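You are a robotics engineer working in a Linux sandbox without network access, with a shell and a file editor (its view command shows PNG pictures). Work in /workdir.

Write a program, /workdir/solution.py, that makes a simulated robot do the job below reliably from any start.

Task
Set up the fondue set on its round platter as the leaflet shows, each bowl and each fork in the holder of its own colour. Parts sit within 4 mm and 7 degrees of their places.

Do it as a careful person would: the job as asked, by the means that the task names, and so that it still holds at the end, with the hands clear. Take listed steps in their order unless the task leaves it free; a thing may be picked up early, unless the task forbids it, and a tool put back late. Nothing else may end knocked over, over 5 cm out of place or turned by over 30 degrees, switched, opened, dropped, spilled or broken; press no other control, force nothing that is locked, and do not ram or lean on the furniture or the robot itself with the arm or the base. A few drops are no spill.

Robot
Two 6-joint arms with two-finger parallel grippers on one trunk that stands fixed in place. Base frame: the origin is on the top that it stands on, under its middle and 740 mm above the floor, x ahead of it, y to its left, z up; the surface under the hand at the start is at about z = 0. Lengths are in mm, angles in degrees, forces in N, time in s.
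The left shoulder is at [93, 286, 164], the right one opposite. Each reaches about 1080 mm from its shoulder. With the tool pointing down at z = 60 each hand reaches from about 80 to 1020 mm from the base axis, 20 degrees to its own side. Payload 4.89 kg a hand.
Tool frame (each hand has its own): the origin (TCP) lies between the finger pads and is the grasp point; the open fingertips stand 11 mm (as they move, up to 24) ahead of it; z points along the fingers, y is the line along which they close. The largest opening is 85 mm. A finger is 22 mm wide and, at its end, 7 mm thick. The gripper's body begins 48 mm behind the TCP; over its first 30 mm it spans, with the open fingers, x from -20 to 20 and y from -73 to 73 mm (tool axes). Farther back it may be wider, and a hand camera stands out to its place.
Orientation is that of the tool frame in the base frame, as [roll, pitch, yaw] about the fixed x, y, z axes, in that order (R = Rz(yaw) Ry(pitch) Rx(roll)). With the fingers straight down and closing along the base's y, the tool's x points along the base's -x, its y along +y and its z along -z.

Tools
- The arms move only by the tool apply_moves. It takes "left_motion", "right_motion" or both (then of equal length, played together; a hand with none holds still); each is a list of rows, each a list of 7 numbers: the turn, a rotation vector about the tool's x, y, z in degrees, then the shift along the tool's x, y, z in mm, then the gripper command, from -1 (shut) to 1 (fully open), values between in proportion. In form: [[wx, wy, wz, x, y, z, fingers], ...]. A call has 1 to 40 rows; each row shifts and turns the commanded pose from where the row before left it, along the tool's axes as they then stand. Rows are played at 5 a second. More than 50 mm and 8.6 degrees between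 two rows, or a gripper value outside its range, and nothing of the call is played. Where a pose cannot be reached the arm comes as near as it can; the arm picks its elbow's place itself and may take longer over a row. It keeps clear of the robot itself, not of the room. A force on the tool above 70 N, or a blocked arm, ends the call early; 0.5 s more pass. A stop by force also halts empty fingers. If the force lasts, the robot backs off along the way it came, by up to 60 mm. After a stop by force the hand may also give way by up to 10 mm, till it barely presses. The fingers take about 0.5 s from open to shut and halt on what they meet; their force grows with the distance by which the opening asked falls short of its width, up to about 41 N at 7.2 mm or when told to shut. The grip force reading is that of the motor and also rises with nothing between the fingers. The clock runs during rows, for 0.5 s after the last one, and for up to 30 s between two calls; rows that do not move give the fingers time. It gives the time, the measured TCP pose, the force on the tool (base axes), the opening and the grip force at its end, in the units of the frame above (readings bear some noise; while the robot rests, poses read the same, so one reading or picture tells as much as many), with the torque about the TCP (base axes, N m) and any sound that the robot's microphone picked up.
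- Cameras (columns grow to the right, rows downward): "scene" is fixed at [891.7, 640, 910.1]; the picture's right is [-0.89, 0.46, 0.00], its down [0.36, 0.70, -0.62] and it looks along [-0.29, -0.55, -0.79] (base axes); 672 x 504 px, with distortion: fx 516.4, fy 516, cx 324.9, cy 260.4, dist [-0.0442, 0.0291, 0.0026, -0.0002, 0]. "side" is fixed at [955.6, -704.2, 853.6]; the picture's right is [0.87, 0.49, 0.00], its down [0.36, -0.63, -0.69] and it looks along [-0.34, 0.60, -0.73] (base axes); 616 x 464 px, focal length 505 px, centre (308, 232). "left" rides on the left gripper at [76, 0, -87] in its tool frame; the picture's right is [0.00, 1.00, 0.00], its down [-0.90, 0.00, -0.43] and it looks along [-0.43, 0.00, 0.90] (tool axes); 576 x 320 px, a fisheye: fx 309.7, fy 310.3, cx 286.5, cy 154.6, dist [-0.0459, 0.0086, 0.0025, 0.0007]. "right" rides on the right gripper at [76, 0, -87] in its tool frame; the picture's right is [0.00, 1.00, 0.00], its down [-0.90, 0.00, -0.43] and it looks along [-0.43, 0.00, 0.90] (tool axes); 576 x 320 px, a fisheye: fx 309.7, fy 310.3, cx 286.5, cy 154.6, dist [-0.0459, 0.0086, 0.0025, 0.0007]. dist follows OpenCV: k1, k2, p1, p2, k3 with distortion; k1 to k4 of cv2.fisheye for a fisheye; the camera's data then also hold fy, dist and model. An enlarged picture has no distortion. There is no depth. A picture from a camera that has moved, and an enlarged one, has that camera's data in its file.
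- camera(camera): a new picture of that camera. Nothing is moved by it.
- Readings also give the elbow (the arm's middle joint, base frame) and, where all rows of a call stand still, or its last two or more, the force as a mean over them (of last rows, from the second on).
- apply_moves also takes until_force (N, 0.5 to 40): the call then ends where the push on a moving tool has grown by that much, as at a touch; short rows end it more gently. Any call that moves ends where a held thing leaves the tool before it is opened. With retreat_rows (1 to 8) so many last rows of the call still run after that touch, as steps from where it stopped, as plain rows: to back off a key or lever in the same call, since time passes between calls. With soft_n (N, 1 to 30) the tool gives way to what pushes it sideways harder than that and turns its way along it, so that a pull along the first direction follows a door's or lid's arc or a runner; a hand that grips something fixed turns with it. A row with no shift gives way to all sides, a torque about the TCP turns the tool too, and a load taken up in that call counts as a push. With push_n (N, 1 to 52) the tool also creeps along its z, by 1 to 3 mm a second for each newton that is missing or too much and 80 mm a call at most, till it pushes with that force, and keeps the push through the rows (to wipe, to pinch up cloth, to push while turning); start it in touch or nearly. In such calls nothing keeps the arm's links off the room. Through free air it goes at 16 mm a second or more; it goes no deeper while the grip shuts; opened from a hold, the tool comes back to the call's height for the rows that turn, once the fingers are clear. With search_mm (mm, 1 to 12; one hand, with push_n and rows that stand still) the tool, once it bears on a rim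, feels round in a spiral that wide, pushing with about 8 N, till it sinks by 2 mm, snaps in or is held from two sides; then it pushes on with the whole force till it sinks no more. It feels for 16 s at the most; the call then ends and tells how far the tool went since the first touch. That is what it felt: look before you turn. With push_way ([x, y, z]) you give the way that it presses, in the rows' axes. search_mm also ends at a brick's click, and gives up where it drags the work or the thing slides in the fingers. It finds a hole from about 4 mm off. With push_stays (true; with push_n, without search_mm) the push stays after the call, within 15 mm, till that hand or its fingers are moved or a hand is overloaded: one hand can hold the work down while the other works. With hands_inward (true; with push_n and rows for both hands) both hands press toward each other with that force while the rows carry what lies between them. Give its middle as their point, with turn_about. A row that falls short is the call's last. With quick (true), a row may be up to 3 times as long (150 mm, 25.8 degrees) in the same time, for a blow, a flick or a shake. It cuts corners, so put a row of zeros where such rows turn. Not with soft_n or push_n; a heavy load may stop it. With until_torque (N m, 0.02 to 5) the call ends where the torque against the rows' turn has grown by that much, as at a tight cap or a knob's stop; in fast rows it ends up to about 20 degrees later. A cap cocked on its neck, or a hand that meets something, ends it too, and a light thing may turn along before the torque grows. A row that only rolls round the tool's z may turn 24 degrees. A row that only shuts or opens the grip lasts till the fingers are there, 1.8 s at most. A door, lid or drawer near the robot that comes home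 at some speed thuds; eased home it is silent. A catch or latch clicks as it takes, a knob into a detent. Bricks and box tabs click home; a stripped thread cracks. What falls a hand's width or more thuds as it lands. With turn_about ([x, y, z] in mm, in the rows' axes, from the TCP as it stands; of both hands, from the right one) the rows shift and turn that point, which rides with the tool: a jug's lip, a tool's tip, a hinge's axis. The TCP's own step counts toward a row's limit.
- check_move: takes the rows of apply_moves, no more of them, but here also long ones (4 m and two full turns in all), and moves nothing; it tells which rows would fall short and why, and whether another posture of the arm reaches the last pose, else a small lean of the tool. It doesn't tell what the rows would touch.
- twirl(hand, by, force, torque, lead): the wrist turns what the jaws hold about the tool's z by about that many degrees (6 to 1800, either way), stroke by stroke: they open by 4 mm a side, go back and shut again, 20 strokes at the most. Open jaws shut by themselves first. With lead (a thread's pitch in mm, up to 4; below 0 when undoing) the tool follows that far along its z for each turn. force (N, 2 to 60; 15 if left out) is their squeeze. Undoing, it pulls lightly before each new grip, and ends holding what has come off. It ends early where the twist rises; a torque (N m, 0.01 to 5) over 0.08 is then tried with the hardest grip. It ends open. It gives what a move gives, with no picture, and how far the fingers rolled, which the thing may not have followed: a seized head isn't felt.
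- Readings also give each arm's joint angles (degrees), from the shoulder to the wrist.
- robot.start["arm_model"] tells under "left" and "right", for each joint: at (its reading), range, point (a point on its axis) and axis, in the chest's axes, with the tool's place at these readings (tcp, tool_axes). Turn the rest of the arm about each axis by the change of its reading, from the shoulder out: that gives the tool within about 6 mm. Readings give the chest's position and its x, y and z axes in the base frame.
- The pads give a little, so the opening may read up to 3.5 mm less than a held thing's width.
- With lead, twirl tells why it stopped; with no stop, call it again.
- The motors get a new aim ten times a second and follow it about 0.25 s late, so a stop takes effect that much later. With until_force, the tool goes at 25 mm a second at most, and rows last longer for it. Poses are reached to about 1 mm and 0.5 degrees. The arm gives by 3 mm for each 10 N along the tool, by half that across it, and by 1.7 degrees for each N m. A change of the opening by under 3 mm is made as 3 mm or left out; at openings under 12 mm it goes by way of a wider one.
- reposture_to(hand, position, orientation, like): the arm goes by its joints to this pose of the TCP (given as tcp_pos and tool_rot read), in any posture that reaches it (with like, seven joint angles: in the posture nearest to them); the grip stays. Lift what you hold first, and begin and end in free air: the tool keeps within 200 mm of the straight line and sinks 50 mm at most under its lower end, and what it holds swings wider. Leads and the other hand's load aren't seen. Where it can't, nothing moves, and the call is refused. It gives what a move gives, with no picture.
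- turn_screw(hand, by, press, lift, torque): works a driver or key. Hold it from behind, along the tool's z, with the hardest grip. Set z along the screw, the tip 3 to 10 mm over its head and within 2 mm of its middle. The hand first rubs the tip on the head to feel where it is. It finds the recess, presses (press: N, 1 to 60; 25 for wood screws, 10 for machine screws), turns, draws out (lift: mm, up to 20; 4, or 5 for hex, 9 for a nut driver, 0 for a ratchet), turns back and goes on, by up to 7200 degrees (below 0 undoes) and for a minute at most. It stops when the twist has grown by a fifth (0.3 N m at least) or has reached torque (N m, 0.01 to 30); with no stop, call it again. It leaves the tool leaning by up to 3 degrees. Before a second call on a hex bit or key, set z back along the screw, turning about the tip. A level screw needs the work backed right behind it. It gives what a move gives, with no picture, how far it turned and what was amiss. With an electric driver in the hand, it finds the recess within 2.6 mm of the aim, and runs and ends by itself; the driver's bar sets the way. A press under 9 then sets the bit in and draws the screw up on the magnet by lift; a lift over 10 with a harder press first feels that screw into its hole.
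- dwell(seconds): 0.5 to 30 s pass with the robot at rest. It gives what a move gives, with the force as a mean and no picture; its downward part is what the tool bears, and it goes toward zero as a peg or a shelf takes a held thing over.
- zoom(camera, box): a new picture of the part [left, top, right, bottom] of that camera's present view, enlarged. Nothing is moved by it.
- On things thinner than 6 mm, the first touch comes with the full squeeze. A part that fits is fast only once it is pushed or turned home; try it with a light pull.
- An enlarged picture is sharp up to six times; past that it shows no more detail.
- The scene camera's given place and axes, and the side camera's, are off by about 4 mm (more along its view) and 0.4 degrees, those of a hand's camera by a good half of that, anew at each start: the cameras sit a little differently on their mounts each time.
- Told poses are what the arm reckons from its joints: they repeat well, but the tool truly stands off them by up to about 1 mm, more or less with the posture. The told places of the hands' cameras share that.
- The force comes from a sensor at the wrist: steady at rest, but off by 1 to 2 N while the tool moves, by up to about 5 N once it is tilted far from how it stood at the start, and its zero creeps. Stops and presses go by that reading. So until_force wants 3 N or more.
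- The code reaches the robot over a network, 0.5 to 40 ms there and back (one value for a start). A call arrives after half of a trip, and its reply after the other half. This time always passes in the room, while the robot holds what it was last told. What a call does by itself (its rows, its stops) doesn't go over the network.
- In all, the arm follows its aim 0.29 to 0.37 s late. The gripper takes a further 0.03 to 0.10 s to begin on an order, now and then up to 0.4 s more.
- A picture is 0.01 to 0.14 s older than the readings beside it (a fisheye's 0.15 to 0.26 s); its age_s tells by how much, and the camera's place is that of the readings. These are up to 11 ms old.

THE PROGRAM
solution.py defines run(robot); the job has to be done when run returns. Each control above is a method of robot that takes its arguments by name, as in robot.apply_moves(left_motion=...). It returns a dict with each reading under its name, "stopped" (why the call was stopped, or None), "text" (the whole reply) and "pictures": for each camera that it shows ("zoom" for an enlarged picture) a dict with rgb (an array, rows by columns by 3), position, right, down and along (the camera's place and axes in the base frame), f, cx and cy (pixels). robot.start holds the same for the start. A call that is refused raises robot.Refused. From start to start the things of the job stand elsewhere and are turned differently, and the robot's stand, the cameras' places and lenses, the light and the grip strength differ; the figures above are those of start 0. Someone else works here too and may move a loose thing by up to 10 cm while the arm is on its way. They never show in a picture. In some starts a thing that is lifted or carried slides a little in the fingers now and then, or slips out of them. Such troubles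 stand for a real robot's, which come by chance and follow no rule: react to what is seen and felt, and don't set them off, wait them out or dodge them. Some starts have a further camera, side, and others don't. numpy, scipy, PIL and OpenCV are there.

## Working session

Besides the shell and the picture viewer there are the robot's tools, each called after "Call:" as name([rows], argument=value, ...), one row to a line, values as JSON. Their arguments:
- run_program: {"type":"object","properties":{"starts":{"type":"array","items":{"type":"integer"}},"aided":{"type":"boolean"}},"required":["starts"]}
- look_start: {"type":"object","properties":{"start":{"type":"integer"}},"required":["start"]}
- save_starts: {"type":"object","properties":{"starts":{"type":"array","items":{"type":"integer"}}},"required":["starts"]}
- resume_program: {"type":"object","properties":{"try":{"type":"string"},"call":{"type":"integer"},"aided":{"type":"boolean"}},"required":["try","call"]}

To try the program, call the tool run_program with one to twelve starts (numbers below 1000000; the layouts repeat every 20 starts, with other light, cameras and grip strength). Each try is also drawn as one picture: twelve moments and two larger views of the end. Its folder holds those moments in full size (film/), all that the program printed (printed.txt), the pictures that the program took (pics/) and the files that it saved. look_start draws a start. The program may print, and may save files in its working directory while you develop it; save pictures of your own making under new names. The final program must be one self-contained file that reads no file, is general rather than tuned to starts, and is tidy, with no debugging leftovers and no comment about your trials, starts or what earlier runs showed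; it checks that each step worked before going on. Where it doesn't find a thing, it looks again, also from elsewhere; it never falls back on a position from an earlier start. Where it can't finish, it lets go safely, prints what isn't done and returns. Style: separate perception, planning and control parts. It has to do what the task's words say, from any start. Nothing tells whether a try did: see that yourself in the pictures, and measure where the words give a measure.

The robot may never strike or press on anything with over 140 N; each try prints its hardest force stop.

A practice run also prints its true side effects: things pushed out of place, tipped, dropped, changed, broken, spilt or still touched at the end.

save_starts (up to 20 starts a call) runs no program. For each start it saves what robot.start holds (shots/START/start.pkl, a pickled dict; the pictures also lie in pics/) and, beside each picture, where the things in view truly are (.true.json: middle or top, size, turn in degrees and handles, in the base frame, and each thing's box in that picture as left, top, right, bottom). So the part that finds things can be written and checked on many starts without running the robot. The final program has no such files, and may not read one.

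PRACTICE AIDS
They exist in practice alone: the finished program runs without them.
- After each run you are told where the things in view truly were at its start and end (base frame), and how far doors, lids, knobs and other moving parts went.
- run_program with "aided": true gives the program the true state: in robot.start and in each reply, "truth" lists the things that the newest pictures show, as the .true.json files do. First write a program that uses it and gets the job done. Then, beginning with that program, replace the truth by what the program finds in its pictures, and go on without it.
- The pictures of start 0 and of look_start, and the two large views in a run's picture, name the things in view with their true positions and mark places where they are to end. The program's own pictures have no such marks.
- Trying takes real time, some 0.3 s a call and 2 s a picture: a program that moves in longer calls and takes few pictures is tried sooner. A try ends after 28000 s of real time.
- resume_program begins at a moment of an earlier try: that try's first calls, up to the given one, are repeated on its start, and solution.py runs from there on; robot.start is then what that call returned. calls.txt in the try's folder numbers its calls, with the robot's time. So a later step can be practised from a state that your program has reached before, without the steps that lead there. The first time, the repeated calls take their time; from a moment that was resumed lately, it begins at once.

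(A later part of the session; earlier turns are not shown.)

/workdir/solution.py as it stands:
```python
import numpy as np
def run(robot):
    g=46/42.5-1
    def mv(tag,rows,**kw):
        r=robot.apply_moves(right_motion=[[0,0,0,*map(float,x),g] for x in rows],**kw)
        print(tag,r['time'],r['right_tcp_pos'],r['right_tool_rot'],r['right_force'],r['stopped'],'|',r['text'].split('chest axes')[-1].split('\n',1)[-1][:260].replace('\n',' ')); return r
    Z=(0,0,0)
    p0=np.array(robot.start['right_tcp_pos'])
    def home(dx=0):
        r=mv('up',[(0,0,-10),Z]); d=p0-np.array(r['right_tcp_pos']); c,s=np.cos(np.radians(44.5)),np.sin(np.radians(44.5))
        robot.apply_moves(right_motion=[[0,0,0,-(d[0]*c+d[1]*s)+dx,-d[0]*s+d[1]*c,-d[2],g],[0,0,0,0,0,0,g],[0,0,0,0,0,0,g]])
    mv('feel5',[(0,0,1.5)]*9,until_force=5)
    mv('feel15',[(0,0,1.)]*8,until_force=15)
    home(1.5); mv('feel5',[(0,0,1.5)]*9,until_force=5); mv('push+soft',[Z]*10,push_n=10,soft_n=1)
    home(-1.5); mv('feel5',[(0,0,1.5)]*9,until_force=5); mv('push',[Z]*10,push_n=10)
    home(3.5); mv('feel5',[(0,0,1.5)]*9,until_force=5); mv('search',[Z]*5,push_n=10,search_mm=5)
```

```bash
cd /workdir && ls && wc -l src/* && cat build.py
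```

```text
build.py
dev
mont.py
pics
runs
shots
solution.py
src
start0
tr.py
v
   95 src/1_geometry.py
  226 src/2_shapes.py
  400 src/3_perception.py
  166 src/4_planning.py
  100 src/5_control.py
  317 src/6_job.py
 1304 total
# build.py [final] [jobfile]: joins src/*.py into solution.py; without "final" keeps trace() lines and adds the recorder
import sys,glob,re
files=sorted(glob.glob('/workdir/src/[1-5]*.py'))+[next((a for a in sys.argv[1:] if a.endswith('.py')),'/workdir/src/6_job.py')]
s=''.join(open(f).read() for f in files)
if 'final' in sys.argv: s=''.join(l for l in s.splitlines(True) if not re.match(r'\s*trace\(',l))
else: s+=open('/workdir/dev/wrap.py').read()
open('/workdir/solution.py','w').write(s); compile(s,'solution.py','exec'); print(len(s.splitlines()),'lines')
```

```bash
cd /workdir && cat src/1_geometry.py src/2_shapes.py
```

```text
"""Sets up a fondue set on its platter with two arms and their hand cameras.

Sections: geometry, shapes, perception, planning, control, the job.
Lengths are in mm, angles in degrees, forces in N; a pose is a 4 x 4 matrix.
"""
from copy import copy
from dataclasses import dataclass, field
from functools import cached_property, lru_cache
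from itertools import islice, product

import cv2
import numpy as np
from numpy.linalg import inv, norm
from scipy.optimize import least_squares, linear_sum_assignment
from scipy.spatial.transform import Rotation


# =============================================================================
# Geometry
# =============================================================================

def frame(position=(0, 0, 0), axes=np.eye(3)):
    pose = np.eye(4)
    pose[:3, :3], pose[:3, 3] = axes, position
    return pose


def shift(x=0.0, y=0.0, z=0.0):
    return frame((x, y, z))


def turn(x=0.0, y=0.0, z=0.0):
    return frame(axes=Rotation.from_rotvec([x, y, z], degrees=True).as_matrix())


def polar(radius, angle, z=0.0):
    """The pose at this radius and angle, with its x axis pointing outward."""
    return turn(z=angle) @ shift(radius, 0, z)


def carry(pose, points):
    return np.asarray(points, float) @ pose[:3, :3].T + pose[:3, 3]


def nudged(pose, steps, pivot):
    """The poses reached by each row of steps: a shift, and a turn about the pivot."""
    steps = np.atleast_2d(steps)
    turns = Rotation.from_rotvec(steps[:, 3:], degrees=True).as_matrix()
    poses = np.tile(np.eye(4), (len(steps), 1, 1))
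    poses[:, :3, :3] = turns @ pose[:3, :3]
    poses[:, :3, 3] = pivot + steps[:, :3] + turns @ (pose[:3, 3] - pivot)
    return poses


def rotation_vector(pose):
    return Rotation.from_matrix(pose[:3, :3]).as_rotvec(degrees=True)


def wrap(angle, period=360.0):
    return (angle + period / 2) % period - period / 2


def heading(pose):
    """The turn about the vertical, read from the pose's y axis."""
    return np.degrees(np.arctan2(-pose[0, 1], pose[1, 1]))


def tilt(pose):
    return np.degrees(np.arccos(np.clip(pose[2, 2], -1, 1)))


def upright(pose, z):
    """The same place and heading, standing level at height z."""
    return shift(pose[0, 3], pose[1, 3], z) @ turn(z=heading(pose))


def apart(first, second):
    """The horizontal distance between two poses."""
    return norm(first[:2, 3] - second[:2, 3])


def segment(start, end, spacing):
    count = max(2, int(norm(np.subtract(end, start)) / spacing) + 1)
    return np.linspace(start, end, count)


def revolve(radius, z, spacing, least=1):
    count = max(least, int(2 * np.pi * radius / spacing))
    angle = np.linspace(0, 2 * np.pi, count, endpoint=False)
    return np.stack([radius * np.cos(angle), radius * np.sin(angle), np.full(count, z)], 1)


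DOWN = turn(y=180)


# =============================================================================
# Shapes: the parts of the set and the robot's hand
# =============================================================================

class Solid:
    """A body turned about its z axis, with the edges that a camera can see on it.

    section: its outline in (r, z); rims: visible circles (r, z); walls: stretches
    (r0, z0, r1, z1) that show a silhouette; lines: straight edges of attachments.
    A plain body shows no contrast against itself, so only its contour counts.
    """
    CELL = 0.25

    def __init__(self, section, rims=(), walls=(), lines=(), plain=False):
        self.section = np.array(section, float)
        self.rims, self.walls, self.lines, self.plain = rims, walls, lines, plain
        self.radius, self.height = self.section.max(0)

    @cached_property
    def _filled(self):
        cells = np.round(self.section / self.CELL).astype(np.int32) + [0, 4]
        filled = cv2.fillPoly(np.zeros(cells.max(0)[::-1] + 5, np.uint8), [cells], 1)
        return cv2.erode(filled, np.ones((5, 5), np.uint8)).astype(bool)

    @cached_property
    def skin(self):
        """Points that cover the whole surface."""
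        corners = zip(self.section, np.roll(self.section, -1, 0))
        rings = [revolve(r, z, 1.5) for a, b in corners for r, z in segment(a, b, 1.5)]
        return np.concatenate(rings + [segment(a, b, 1.5) for a, b in self.lines])

    def edges(self, eye):
        """Edge points and their directions, for a camera at eye."""
        points, ways = [], []
        for r, z in self.rims:
            ring = revolve(r, z, 2.2 * np.sqrt(r / 7), 16)
            points.append(ring)
            ways.append(np.cross([0, 0, 1 / r], ring))
        lines = list(self.lines)
        for (r0, z0, r1, z1), side in product(self.walls, (-1, 1)):
            reach = (r0 + (r1 - r0) * (eye[2] - z0) / (z1 - z0)) / (norm(eye[:2]) + 1e-6)
            if abs(reach) < 0.9:
                angle = np.arctan2(eye[1], eye[0]) + side * np.arccos(reach)
                c, s = np.cos(angle), np.sin(angle)
                lines.append(((r0 * c, r0 * s, z0), (r1 * c, r1 * s, z1)))
        for start, end in lines:
            way = np.subtract(end, start)
            points.append(segment(start, end, max(3.5, norm(way) / 24)))
            ways.append(np.tile(way / norm(way), (len(points[-1]), 1)))
        return np.concatenate(points), np.concatenate(ways)

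    def blocks(self, points, eye, behind=False):
        """Whether the body lies between each point and the eye (or behind the point)."""
        rays = eye - points
        rays /= norm(rays, axis=1, keepdims=True)
        offset = [0, 0, self.height / 2] - points
        along = (offset * rays).sum(1)
        room = self.radius ** 2 + self.height ** 2 / 4 - (offset ** 2).sum(1) + along ** 2
        near = np.flatnonzero(room > 0)
        t = along[near, None] + np.sqrt(room[near, None]) * np.linspace(-1, 1, 90)
        probes = points[near, None] + t[..., None] * rays[near, None]
        rows, columns = self._filled.shape
        r = np.minimum(np.hypot(probes[..., 0], probes[..., 1]) / self.CELL + 0.5, columns - 1)
        z = np.clip(probes[..., 2] / self.CELL + 4.5, 0, rows - 1)
        blocked = np.zeros(len(points), bool)
        blocked[near] = (self._filled[z.astype(int), r.astype(int)] & (behind | (t > 0))).any(1)
        return blocked


def tube(inner, outer, height, top_face, walls=False):
    section = [(inner, 0), (outer, 0), (outer, height), (top_face[0], height),
               (inner, height - top_face[0] + inner)]
    return Solid(section, [(r, height) for r in top_face],
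                 [(outer, 5, outer, height - 3)] if walls else ())


def alone(solid):
    """A model is a list of solids with their poses; this one has a single solid."""
    return [(solid, np.eye(4))]


def placed(model, pose):
    return [(solid, pose @ at) for solid, at in model]


PLATTER_TOP, PLATTER_RADIUS, MAT_TOP = 22.0, 150.0, 12.0
RING_PLACES = [polar(118, 180 + 72 * k, PLATTER_TOP) for k in range(5)]
TUBE_PLACES = [polar(126, 72 * k, PLATTER_TOP) for k in range(5)]
SOCKET_PLACES = [polar(68, 180 + 120 * k, PLATTER_TOP) for k in range(3)]
BOWL_RING = tube(24.5, 28.6, 6, (26.3, 28.4))
FORK_TUBE = tube(5.75, 10.5, 60, (7.3, 10.0), walls=True)
SOCKET = tube(4.3, 9.5, 12, (5.3, 8.9))
PLATTER = (alone(Solid([(0, 0), (150, 0), (150, 22), (0, 22)], [(149.5, 22)]))
           + [(tube(28.5, 32.6, 6, (30.3, 32.4)), shift(z=PLATTER_TOP))]
           + [(BOWL_RING, at) for at in RING_PLACES]
           + [(FORK_TUBE, at) for at in TUBE_PLACES]
           + [(SOCKET, at) for at in SOCKET_PLACES])

CUP = alone(Solid([(0, 0), (28, 0), (28, 34), (26.6, 34), (25, 32.4), (25, 4), (0, 4)],
                  [(28, 34), (25, 32.4), (28, 0.5)], [(28, 3, 28, 31)]))
TIN = alone(Solid([(0, 0), (23, 0), (23, 21), (0, 21)],
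                  [(21.05, 21), (23, 20.3), (23, 0.5)], [(23, 3, 23, 18)]))
CROWN = alone(Solid([(13, 0), (24, 0), (24, 6), (29, 6), (29, 16), (13, 16)],
                    [(28.8, 15.6), (13.4, 15.8), (29, 6.3)]))
LEG = alone(Solid([(0, 0), (4, 0), (4, 11), (7, 11), (7, 81), (4, 81), (4, 92), (0, 92)],
                  [(4, 1), (7, 11.3), (7, 80.7), (4, 91)], [(7, 13, 7, 79), (4, 83, 4, 90)],
                  plain=True))
SPOKE = [((57, 4.5, 3), (37, 4.5, 3)), ((57, -4.5, 3), (37, -4.5, 3))]
EYE = Solid([(4.7, 0), (10.5, 0), (10.5, 9), (4.7, 9)],
            [(10.5, 8.7), (10.5, 0.3), (4.7, 8), (4.7, 1)], plain=True)
TRIVET = (alone(Solid([(59, 0), (74, 0), (74, 9), (61, 9), (59, 7)],
                      [(74, 8.7), (74, 0.3), (59, 7), (59, 0.3)], plain=True,
                      lines=[carry(turn(z=120 * k), line) for k in range(3) for line in SPOKE]))
          + [(EYE, polar(68, 180 + 120 * k)) for k in range(3)])
BOWL = alone(Solid([(0, 0), (23.3, 0), (23.3, 8), (27.5, 20), (27.5, 35), (24.65, 35),
                    (24.65, 20), (20, 4), (0, 4)],
                   [(27.5, 35), (24.65, 35), (23.3, 0.5)], [(27.5, 21, 27.5, 33)]))
HANDLE = [((76, 17.5, 57), (90, 17.5, 57)), ((76, -17.5, 57), (90, -17.5, 57)),
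          ((92, -15, 57), (92, 15, 57))]
PAN = alone(Solid([(0, 0), (57, 0), (57, 8), (74, 35), (74, 72), (70.2, 72), (70.2, 35),
                   (53, 5), (0, 5)], [(74, 72), (70.2, 72)],
                  lines=[carry(turn(z=side), line) for side in (90, 270) for line in HANDLE]))
GUARD = alone(Solid([(65, 0), (68.5, 0), (68.5, 7), (76.5, 7), (76.5, 10), (40, 10), (40, 26),
                     (37.3, 26), (37.3, 7), (65, 7)], [(40, 26), (37.3, 26), (76.5, 10)]))
FORK = alone(Solid([(0, 0), (2, 0), (2, 133), (4.3, 133), (6.5, 147), (6.5, 213), (4.5, 215),
                    (0, 215)], [(4.3, 133), (6.5, 187), (6.2, 213.5)],
                   [(2, 75, 2, 130), (4.3, 134, 6.5, 146), (6.5, 148, 6.5, 212)]))

LEAFLET_CORNERS = np.array([(0, -212, 1), (0, 212, 1), (-147, 212, 264), (-147, -212, 264)], float)
LEAFLET = alone(Solid([(0, 0), (1, 0), (1, 1)],
                      lines=list(zip(LEAFLET_CORNERS, np.roll(LEAFLET_CORNERS, -1, 0)))))


@dataclass(frozen=True)
class Kind:
    """What a sort of part looks like, and how it is held and seated.

    paint: rings (colour, r, z) on it, None standing for the part's own colour;
    rims: radii of the circles on its top; period: its symmetry (0 if round);
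    width: what the fingers close on; tips: the height on it that they reach down to;
    wall: the radius of the wall that they pinch (0 if they go across it);
    spots: the angles at which it may be held; depth: how far it enters its holder
    while it is held; fall: how far it sinks on after that, when it is let go.
    """
    model: list
    paint: list
    width: float
    tips: float
    depth: float
    rims: tuple = ()
    period: float = 0.0
    wall: float = 0.0
    spots: tuple = tuple(range(0, 360, 15))
    fall: float = 0.0

    @property
    def radius(self):
        return self.model[0][0].radius

    @property
    def height(self):
        return self.model[0][0].height


KINDS = {
    "cup": Kind(CUP, [("grey", 16, 34), ("grey", 26.5, 34)], 56, 11, 6, (28, 25)),
    "tin": Kind(TIN, [("sky", 8, 21), ("sky", 17, 21)], 46, 9, 8, (22,), fall=22),
    "crown": Kind(CROWN, [("gold", 16, 16), ("gold", 26, 16)], 58, 6.5, 6, (28.5, 13.5)),
    "leg": Kind(LEG, [("dark", 2, z) for z in (25, 45, 65, 80)], 14, 42, 11),
    "trivet": Kind(TRIVET, [("dark", 63, 9), ("dark", 70, 9)], 15, 1.5, 11, (74, 59), 120, 66.5,
                   tuple(range(30, 360, 60))),
    "bowl": Kind(BOWL, [(None, 26, 35)], 55, 16, 6, (27.5, 24.65)),
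    "pan": Kind(PAN, [("orange", 72, 72)], 4, 38, 5, (74, 70.2), 180, 72.1,
                tuple(side + angle for side in (0, 180) for angle in range(-45, 46, 15))),
    "guard": Kind(GUARD, [("grey", 50, 10), ("grey", 68, 10)], 3, 11.5, 7, (38.7, 76.5), 0, 38.7),
    "fork": Kind(FORK, [(None, 2, 195), (None, 2, 208)], 13, 172, 60),
}

COLOURS = ("red", "yellow", "green", "blue", "purple")
# Each shade: hue and its half width, the range of saturation, the range of brightness against white.
YELLOW = (53, 14, 0.33, 9, 0.4, 9)
PAINTS = {
    "red": [(2, 11, 0.33, 9, 0.25, 9)],
    "yellow": [YELLOW],
    "green": [(118, 42, 0.17, 9, 0.15, 9)],
    "blue": [(230, 18, 0.2, 9, 0.15, 9)],
    "purple": [(288, 30, 0.16, 9, 0.15, 9)],
    "sky": [(205, 14, 0.35, 9, 0.4, 9)],
    "gold": [(39, 13, 0.62, 9, 0.2, 9), YELLOW],
    "orange": [(14, 10, 0.48, 9, 0.4, 9)],
    "grey": [(0, 360, -1, 0.36, 0.25, 9)],
    "dark": [(0, 360, -1, 0.4, -1, 0.48), (0, 360, -1, 9, -1, 0.24)],
}

WIDEST = 85.0
CAMERA_PLACE = np.array([76.0, 0.0, -87.0])
CAMERA_PITCH = 25.45


def finger_reach(opening):
    """How far the fingertips stand ahead of the TCP."""
    return np.sqrt(57 ** 2 - (opening / 2 - 5.5) ** 2) - 32.4


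def hand_boxes(opening):
    """The hand as boxes (low corner, high corner) in the tool frame; fingers first."""
    tip, pad = finger_reach(opening), opening / 2
    finger = [((-11, pad, tip - 38), (11, pad + 7.5, tip)),
              ((-8, pad, tip - 45), (8, pad + 14, tip - 6)),
              ((-15, pad, tip - 60), (15, pad + 22, tip - 36)),
              ((-15, pad, tip - 62), (15, pad + 31, tip - 43)),
              ((-20, 0, -100), (20, 62 + opening / 6, -48))]
    mirrored = [((a[0], -b[1], a[2]), (b[0], -a[1], b[2])) for a, b in finger]
    body = [((-40, -40, -150), (40, 40, -72)), ((-58, -25, -130), (0, 25, -78)),
            ((40, -25, -135), (102, 25, -78))]
    return np.array(finger + mirrored + body, float)


def hand_blocks(points, eye, opening):
    """Whether the fingers lie between each point and the eye (all in the tool frame)."""
    boxes = hand_boxes(opening)[:10] + np.array([-0.8, 0.8])[:, None]
    t = (boxes - eye) / (points - eye + 1e-9)[:, None, None]
    enter, leave = t.min(2).max(2), t.max(2).min(2)
    return ((enter < leave) & (enter < 1) & (leave > 0)).any(1)
```

```bash
cd /workdir && cat src/3_perception.py
```

```text
# =============================================================================
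# Perception: pictures, and fitting the shapes to them
# =============================================================================

def edge_field(image):
    """Thin edge ridges as (cos, sin) of twice their normal's angle, of strength 0 to 1."""
    across, along = (cv2.Sobel(image, cv2.CV_32F, *order) / 8 for order in ((1, 0), (0, 1)))
    xx, yy, xy = (across * across).sum(2), (along * along).sum(2), (across * along).sum(2)
    peak = cv2.dilate(np.sqrt(xx + yy), np.ones((3, 3), np.uint8)) + 1e-3
    weight = np.sqrt(xx + yy) / (peak ** 2 * (peak + 6))
    return np.dstack([(xx - yy) * weight, 2 * xy * weight])


def sample(image, pixels):
    """The image at an array of (column, row) pixels; zero outside it."""
    grid = np.asarray(pixels, np.float32).reshape(-1, pixels.shape[-2], 2)
    values = cv2.remap(image, grid, None, cv2.INTER_LINEAR, borderMode=cv2.BORDER_CONSTANT)
    return values.reshape(pixels.shape[:-1] + image.shape[2:])


def camera_pose(picture):
    u, _, vt = np.linalg.svd(np.array([picture[k] for k in ("right", "down", "along")], float).T)
    return frame(picture["position"], u @ vt)


class View:
    """An undistorted picture, with the poses of its camera and of the hand that carries it."""

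    def __init__(self, picture, tool, mount, opening=None, white=(200, 200, 200)):
        self.rgb = np.asarray(picture["rgb"])
        self.image = cv2.GaussianBlur(self.rgb.astype(np.float32), (0, 0), 0.9)
        self.size = np.array(self.rgb.shape[1::-1])
        self.focal = float(picture["f"])
        self.centre = np.array([picture["cx"], picture["cy"]], float) - 0.5
        self.tool, self.mount, self.opening, self.white = tool, mount, opening, white
        self._fields, self._paints = {}, {}

    def seen_from(self, axes):
        """The same view with its poses given in another frame."""
        twin = copy(self)
        twin.tool = inv(axes) @ self.tool
        return twin

    @property
    def camera(self):
        return self.tool @ self.mount

    @property
    def eye(self):
        return self.camera[:3, 3]

    def project(self, points):
        local = carry(inv(self.camera), points)
        return local[..., :2] / np.maximum(local[..., 2:], 1e-3) * self.focal + self.centre

    def scale(self, point):
        """Pixels for each mm at this point."""
        return self.focal / max(carry(inv(self.camera), point)[2], 30)

    def shows(self, points):
        """Whether each point is inside the picture and not behind the fingers."""
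        pixels = self.project(points)
        inside = ((pixels > 3) & (pixels < self.size - 4)).all(-1)
        if self.opening is None:
            return inside
        return inside & ~hand_blocks(carry(inv(self.tool), points), self.mount[:3, 3], self.opening)

    @cached_property
    def free(self):
        """A mask of the pixels that show the table rather than the fingers."""
        grid = np.stack(np.meshgrid(*(np.arange(2, n, 5) for n in self.size)), -1)
        rays = np.dstack([(grid - self.centre) / self.focal, np.ones(grid.shape[:2])])
        far = carry(self.mount, 300 * rays.reshape(-1, 3))
        hidden = hand_blocks(far, self.mount[:3, 3], self.opening).reshape(grid.shape[:2])
        hidden = cv2.dilate(hidden.astype(np.float32), np.ones((3, 3), np.uint8))
        return 1 - cv2.resize(hidden, tuple(self.size))

    def field(self, blur):
        """The edge field, widened to about so many pixels."""
        level = max(0, round(2 * np.log2(blur)))
        if level not in self._fields:
            if level == 0:
                self._fields[0] = edge_field(self.image)
            else:
                width = 2 ** (level / 2)
                wide = cv2.GaussianBlur(self.field(1), (0, 0), np.sqrt(width ** 2 - 1)) * width
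                self._fields[level] = wide / np.maximum(1, norm(wide, axis=2, keepdims=True))
        return self._fields[level]

    def paint(self, name):
        """How much each pixel has this colour, from 0 to 1."""
        if name not in self._paints:
            hue, saturation, value = cv2.split(cv2.cvtColor(self.image / np.float32(self.white), cv2.COLOR_RGB2HSV))
            shades = [np.min([(width - np.abs(wrap(hue - centre))) / 50, saturation - pale, vivid - saturation,
                              value - dim, bright - value], axis=0)
                      for centre, width, pale, vivid, dim, bright in PAINTS[name]]
            self._paints[name] = np.clip(10 * np.max(shades, axis=0) + 0.5, 0, 1)
        return self._paints[name]


def white_of(views):
    """The colour that grey things have in these views."""
    pixels = np.concatenate([view.image[::6, ::6][view.free[::6, ::6] > 0.99] for view in views])
    pixels = pixels[(pixels.max(1) < 245) & (pixels.max(1) > np.percentile(pixels.max(1), 40))]
    saturation = np.ptp(pixels, axis=1) / pixels.max(1)
    low, high = np.percentile(saturation, [3, 20])
    return np.median(pixels[(saturation >= low) & (saturation <= high)], axis=0)


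def painted(views, rings, pose):
    """The share of these rings (colour, r, z) that the views show in their colour."""
    shares = [np.zeros(1)]
    for view, (colour, r, z) in product(views, rings):
        points = carry(pose, revolve(r, z, r / 4))
        shares.append(sample(view.paint(colour), view.project(points))[view.shows(points)])
    return float(np.concatenate(shares).mean())


class Outline:
    """The edges of a model that one view shows: points, and normals in the picture."""

    def __init__(self, view, model, pose, others=()):
        self.view = view
        solids, points, ways, plain = placed(model, pose), [], [], []
        for solid, at in solids:
            edge, way = solid.edges(carry(inv(at), view.eye))
            points.append(carry(at, edge))
            ways.append(way @ at[:3, :3].T)
            plain.append(np.full(len(edge), solid.plain))
        points, ways, plain = map(np.concatenate, (points, ways, plain))
        seen = view.shows(points)
        points, ways, plain = points[seen], ways[seen], plain[seen]
        for index, (solid, at) in enumerate(solids + list(others)):
            behind = plain & (solid.plain and index < len(solids))
            local, eye = carry(inv(at), points), carry(inv(at), view.eye)
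            seen = np.ones(len(points), bool)
            seen[behind] = ~solid.blocks(local[behind], eye, behind=True)
            seen[~behind] = ~solid.blocks(local[~behind], eye)
            points, ways, plain = points[seen], ways[seen], plain[seen]
        self.points = carry(inv(pose), points)
        way = view.project(points + 0.1 * ways) - view.project(points)
        self.normals = way[:, ::-1] * [1, -1] / (norm(way, axis=1, keepdims=True) + 1e-9)
        self.scale = view.scale(points.mean(0)) if len(points) else 1.0

    def pixels(self, poses, every=1):
        local = (inv(self.view.camera) @ poses)[:, :3].astype(np.float32)
        local = local[..., :3] @ self.points[::every].T.astype(np.float32) + local[..., 3:]
        pixels = local[:, :2] * (np.float32(self.view.focal) / np.maximum(local[:, 2:], 1))
        return pixels.transpose(0, 2, 1) + self.view.centre.astype(np.float32)

    def match(self, poses, blur, most=120):
        """How well edges run under the outline in each pose: about 0 (none) to 1."""
        every = 1 + len(self.points) // most
        found = sample(self.view.field(blur * self.scale), self.pixels(poses, every))
        x, y = self.normals[::every].T
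        wanted = np.stack([x * x - y * y, 2 * x * y], 1).astype(np.float32)
        return found.reshape(len(poses), -1) @ wanted.ravel() / len(x)

    def slopes(self, pose, pivot):
        """How far each point moves along its normal for a unit step of the pose."""
        pixels = self.pixels(nudged(pose, 0.5 * np.vstack([np.eye(6), -np.eye(6)]), pivot))
        return ((pixels[:6] - pixels[6:]) * self.normals).sum(2).T / self.scale

    def misses(self, pose, gate):
        """The distance from each point to the nearest edge along its normal, and its weight."""
        reach = max(gate * self.scale, 1.2)
        steps = np.arange(-np.ceil(reach) - 1, np.ceil(reach) + 1.1, 0.5)
        probes = self.pixels(pose[None])[0][:, None] + steps[:, None] * self.normals[:, None]
        colours = sample(self.view.image, probes)
        change, steps = norm(colours[:, 2:] - colours[:, :-2], axis=2), steps[2:-2]
        before, here, after = change[:, :-2], change[:, 1:-1], change[:, 2:]
        merit = ((here >= after) & (here > before)) * np.sqrt(here) * np.exp(-(steps / reach) ** 2)
        best = np.arange(len(probes)), merit.argmax(1)
        before, here, after = before[best], here[best], after[best]
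        finer = 0.25 * (before - after) / np.minimum(before - 2 * here + after, -1e-6)
        weight = (merit[best] > 0) * here ** 2 / (here ** 2 + 16)
        return (steps[best[1]] + np.clip(finer, -0.5, 0.5)) / self.scale, weight


@dataclass
class Fit:
    pose: np.ndarray
    score: float = 0.0
    scores: list = field(default_factory=list)
    paint: float = 0.0

    @property
    def merit(self):
        return self.score + 0.3 * self.paint


def outlines(views, model, pose, others):
    found = [Outline(view, model, pose, others) for view in views]
    return [outline for outline in found if len(outline.points) >= 15]


def rate(views, model, pose, others=()):
    """How well the views bear out the model in this pose."""
    seen = outlines(views, model, pose, others)
    scores = [float(outline.match(pose[None], 0.4, 1000)[0]) for outline in seen]
    weights = [len(outline.points) for outline in seen]
    return Fit(pose, np.average(scores, weights=weights) if seen else 0.0, scores)


def search(seen, pose, pivot, spread, count):
    """The step within the spread that matches best, by sampling from coarse to fine."""
    random = np.random.default_rng(0)
    weights = np.array([len(outline.points) for outline in seen], float)
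    slopes = np.vstack([outline.slopes(pose, pivot) for outline in seen])
    stiffness = slopes.T @ slopes / len(slopes)
    steps = random.uniform(-1, 1, (count, 6)) * spread
    steps[:count // 4] *= random.uniform(0, 1, (count // 4, 1))
    pixel = 1 / max(outline.scale for outline in seen)
    coarse = np.clip(np.sqrt(np.diag(stiffness) @ spread ** 2) / 8, 0.8, 6.0)
    for blur in np.geomspace(max(coarse, pixel), max(0.35, 0.7 * pixel), 7):
        poses = nudged(pose, steps, pivot)
        scores = weights @ [outline.match(poses, blur) for outline in seen] / weights.sum()
        order = np.argsort(0.02 * ((steps / spread) ** 2).sum(1) - scores)
        best = steps[order[:40]]
        scatter = inv(stiffness / (0.5 * blur) ** 2 + np.diag(9 / spread ** 2))
        noise = random.standard_normal((1200, 6)) @ np.linalg.cholesky(scatter).T
        steps = np.vstack([best, np.clip(np.repeat(best, 30, 0) + noise, -spread, spread)])
    return best[0]


def fit(views, model, pose, spread, others=(), pivot=(0, 0, 0), axes=np.eye(4), count=5000):
    """Finds the model near the pose.

    spread: how far it may be shifted along and turned about the three axes (those
    of the frame axes); pivot: the model's point about which it turns.
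    """
    spread = np.maximum(np.array(spread, float), 1e-3)
    moved = [view.seen_from(axes) for view in views]
    start, others = inv(axes) @ pose, placed(others, inv(axes))
    pivot = carry(start, pivot)
    seen = outlines(moved, model, start, others)
    if not seen:
        return Fit(pose)
    step = search(seen, start, pivot, spread, count)
    for gates in ((0.9, 0.7), (0.6, 0.5, 0.5)):
        seen = outlines(moved, model, nudged(start, step, pivot)[0], others)
        for gate in gates:
            now = nudged(start, step, pivot)[0]
            stiffness, pull = np.diag(9 / spread ** 2), -9 * step / spread ** 2
            for outline in seen:
                slopes = outline.slopes(now, pivot + step[:3])
                miss, weight = outline.misses(now, gate)
                noise = 0.3 + 0.7 / outline.scale
                weight = weight / (1 + (miss / (0.5 * gate + 0.3 / outline.scale)) ** 2) / noise ** 2
                stiffness = stiffness + slopes.T @ (slopes * weight[:, None])
                pull = pull + slopes.T @ (weight * miss)
            step = step + np.linalg.solve(stiffness, pull)
    found = rate(moved, model, nudged(start, step, pivot)[0], others)
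    return Fit(axes @ found.pose, found.score, found.scores)


class Overview:
    """A stretch of the table as several views from above show it, laid onto level planes."""
    CELL = 1.25

    def __init__(self, views, low, high):
        self.views, self.low = views, np.array(low, float)
        self.size = tuple(int(n) for n in np.subtract(high, low) / self.CELL)
        self._edges = {}

    def _merge(self, images, z, treat=lambda layer: layer):
        """The sum of the images laid onto the plane at z, and how many show each place."""
        plane = np.array([[self.CELL, 0, self.low[0]], [0, self.CELL, self.low[1]], [0, 0, z], [0, 0, 1]])
        total = count = 0
        for view, image in zip(self.views, images):
            lens = np.array([[view.focal, 0, view.centre[0]], [0, view.focal, view.centre[1]], [0, 0, 1]])
            layer, free = (cv2.warpPerspective(each, lens @ inv(view.camera)[:3] @ plane, self.size,
                                               flags=cv2.INTER_LINEAR | cv2.WARP_INVERSE_MAP)
                           for each in (image, view.free))
            free = cv2.erode(free, np.ones((5, 5), np.uint8))
            total, count = total + np.atleast_3d(treat(layer)) * free[..., None], count + free
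        return total, count

    def _ring(self, radii, slack):
        half = int((max(radii) + 2 * slack) / self.CELL) + 1
        x, y = np.meshgrid(*[np.arange(-half, half + 1, dtype=np.float32) * self.CELL] * 2)
        r = np.hypot(x, y) + 1e-3
        ring = sum(np.exp(-0.5 * ((r - radius) / slack) ** 2) / radius for radius in radii)
        return ring / ring.sum(), x / r, y / r

    @staticmethod
    def _filter(image, kernel):
        return cv2.filter2D(image, -1, kernel, borderType=cv2.BORDER_CONSTANT)

    def rims(self, radii, z, slack=2.0):
        """For each place, how well edges match circles of these radii round it at height z."""
        if z not in self._edges:
            self._edges[z] = self._merge([view.image for view in self.views], z, edge_field)
        edges, count = self._edges[z]
        ring, x, y = self._ring(radii, slack)
        votes = self._filter(edges[..., 0], ring * (x * x - y * y)) + self._filter(edges[..., 1], ring * 2 * x * y)
        return votes / np.maximum(self._filter(count, ring), 1.3)

    def paint(self, rings, support):
        """For each place, how well colours match these rings (colour, r, z) round it."""
        votes = 0
        for colour, r, z in rings:
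            total, count = self._merge([view.paint(colour) for view in self.views], support + z)
            ring = self._ring([r], 1.2)[0]
            votes = votes + self._filter(total[..., 0], ring) / np.maximum(self._filter(count, ring), 1.3)
        return votes / len(rings)

    def value(self, votes, points):
        return sample(votes, (points[..., :2] - self.low) / self.CELL)

    def peaks(self, votes, gap):
        """The places of the best votes, best first and at least gap apart."""
        votes = votes.copy()
        for _ in range(40):
            row, column = np.unravel_index(votes.argmax(), votes.shape)
            if votes[row, column] < 0.15:
                return
            yield self.low + self.CELL * np.array([column, row])
            cv2.circle(votes, (int(column), int(row)), int(gap / self.CELL), 0, -1)


def find_platter(overview):
    """The platter's pose, from its round edge and the pattern of its holders."""
    votes = overview.rims([PLATTER_RADIUS], PLATTER_TOP, 3) + overview.rims([31.3], PLATTER_TOP + 6, 2.5)
    holders = [(overview.rims([27.3], PLATTER_TOP + 6, 2.5), RING_PLACES),
               (overview.rims([7], PLATTER_TOP + 12, 2.5), SOCKET_PLACES)]
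    fits = []
    for centre in islice(overview.peaks(votes, 30), 2):
        poses = np.array([shift(*centre) @ turn(z=angle) for angle in range(360)])
        merit = sum(overview.value(rims, (poses[:, None] @ places)[..., 3]).mean(1) for rims, places in holders)
        fits.append(fit(overview.views, PLATTER, poses[merit.argmax()], (8, 8, 0, 0, 0, 4)))
    best = max(fits, key=lambda found: found.score, default=None)
    return best.pose if best and best.score > 0.18 else None


def find_parts(overview, kind, paint, allowed, supports=(0.0, MAT_TOP), most=3):
    """Fits of a part at the places where the overview suggests it, best first."""
    votes = np.max([overview.paint(paint, z) + (overview.rims(kind.rims, z + kind.height) * 2 if kind.rims else 0)
                    for z in supports], axis=0)
    low, high = min(supports), max(supports)
    lean = 35 if kind.rims and kind.radius < 30 else 9
    rise, spin, pivot = (high - low) / 2 + 4, 10 if kind.period else 0, (0, 0, paint[-1][2])
    fits = []
    for centre in islice(filter(allowed, overview.peaks(votes, 18)), most):
        pose = shift(*centre, (low + high) / 2 + 2)
        if kind.period:
            pose = best_turn(overview.views, kind, shift(*centre, high))
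        level, leaning = (fit(overview.views, kind.model, pose, (7, 7, rise, each, each, spin), pivot=pivot)
                          for each in (0, lean))
        found = leaning if leaning.score > level.score + 0.03 else level
        found.paint = painted(overview.views, paint, found.pose)
        fits.append(found)
    return sorted(fits, key=lambda found: -found.merit)


def best_turn(views, kind, pose):
    """The turn about its own axis at which a part's handles or eyes match best."""
    seen = outlines(views, kind.model, pose, ())
    poses = np.array([pose @ turn(z=angle) for angle in np.arange(0, kind.period, 2)])
    return poses[np.argmax(sum((outline.match(poses, 2.0, 1000) for outline in seen), np.zeros(len(poses))))]


def find_leaflet(views, platter):
    """The leaflet's pose on its stand, looked for between the platter and the robot."""
    guesses = [shift(platter[0, 3] - back, platter[1, 3] + aside)
               for back, aside in product((100, 220), (-300, -150, 0, 150, 300))]
    best = max((fit(views, LEAFLET, guess, (70, 90, 0, 0, 0, 25)) for guess in guesses),
               key=lambda found: found.score * len(found.scores) ** 0.5)
    return best if best.score > 0.2 else None


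def hand_eye(views, platter):
    """Corrects a hand camera's mount so that its views agree on one platter pose."""
    marks = np.array([carry(at, (0, 0, solid.height)) for solid, at in PLATTER[1:]])
    pivot, sightings = platter[:3, 3], []
    for view in views:
        found = fit([view], PLATTER, platter, (10, 10, 7, 1.5, 1.5, 2.5), pivot=(0, 0, 40), count=12000)
        shown = view.shows(carry(found.pose, marks))
        if found.score > 0.25 and shown.sum() >= 5:
            sightings.append((view, marks[shown], view.project(carry(found.pose, marks[shown]))))
    if len(sightings) < len(views) - 1:
        return None
    told = views[0].mount

    def unpack(x):
        return (told @ nudged(np.eye(4), x[:6], np.zeros(3))[0],
                nudged(platter, [x[6], x[7], 0, 0, 0, x[8]], pivot)[0])

    def errors(x):
        mount, pose = unpack(x)
        misses = [0.1 * x[:6] / [3, 3, 3, 0.5, 0.5, 0.5]]
        for view, points, pixels in sightings:
            view.mount = mount
            misses.append((view.project(carry(pose, points)) - pixels).ravel() / view.scale(pivot))
        return np.concatenate(misses)

    solution = least_squares(errors, np.zeros(9), loss="soft_l1", f_scale=0.3)
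    return unpack(solution.x) if np.percentile(np.abs(solution.fun), 90) < 0.8 else None
```

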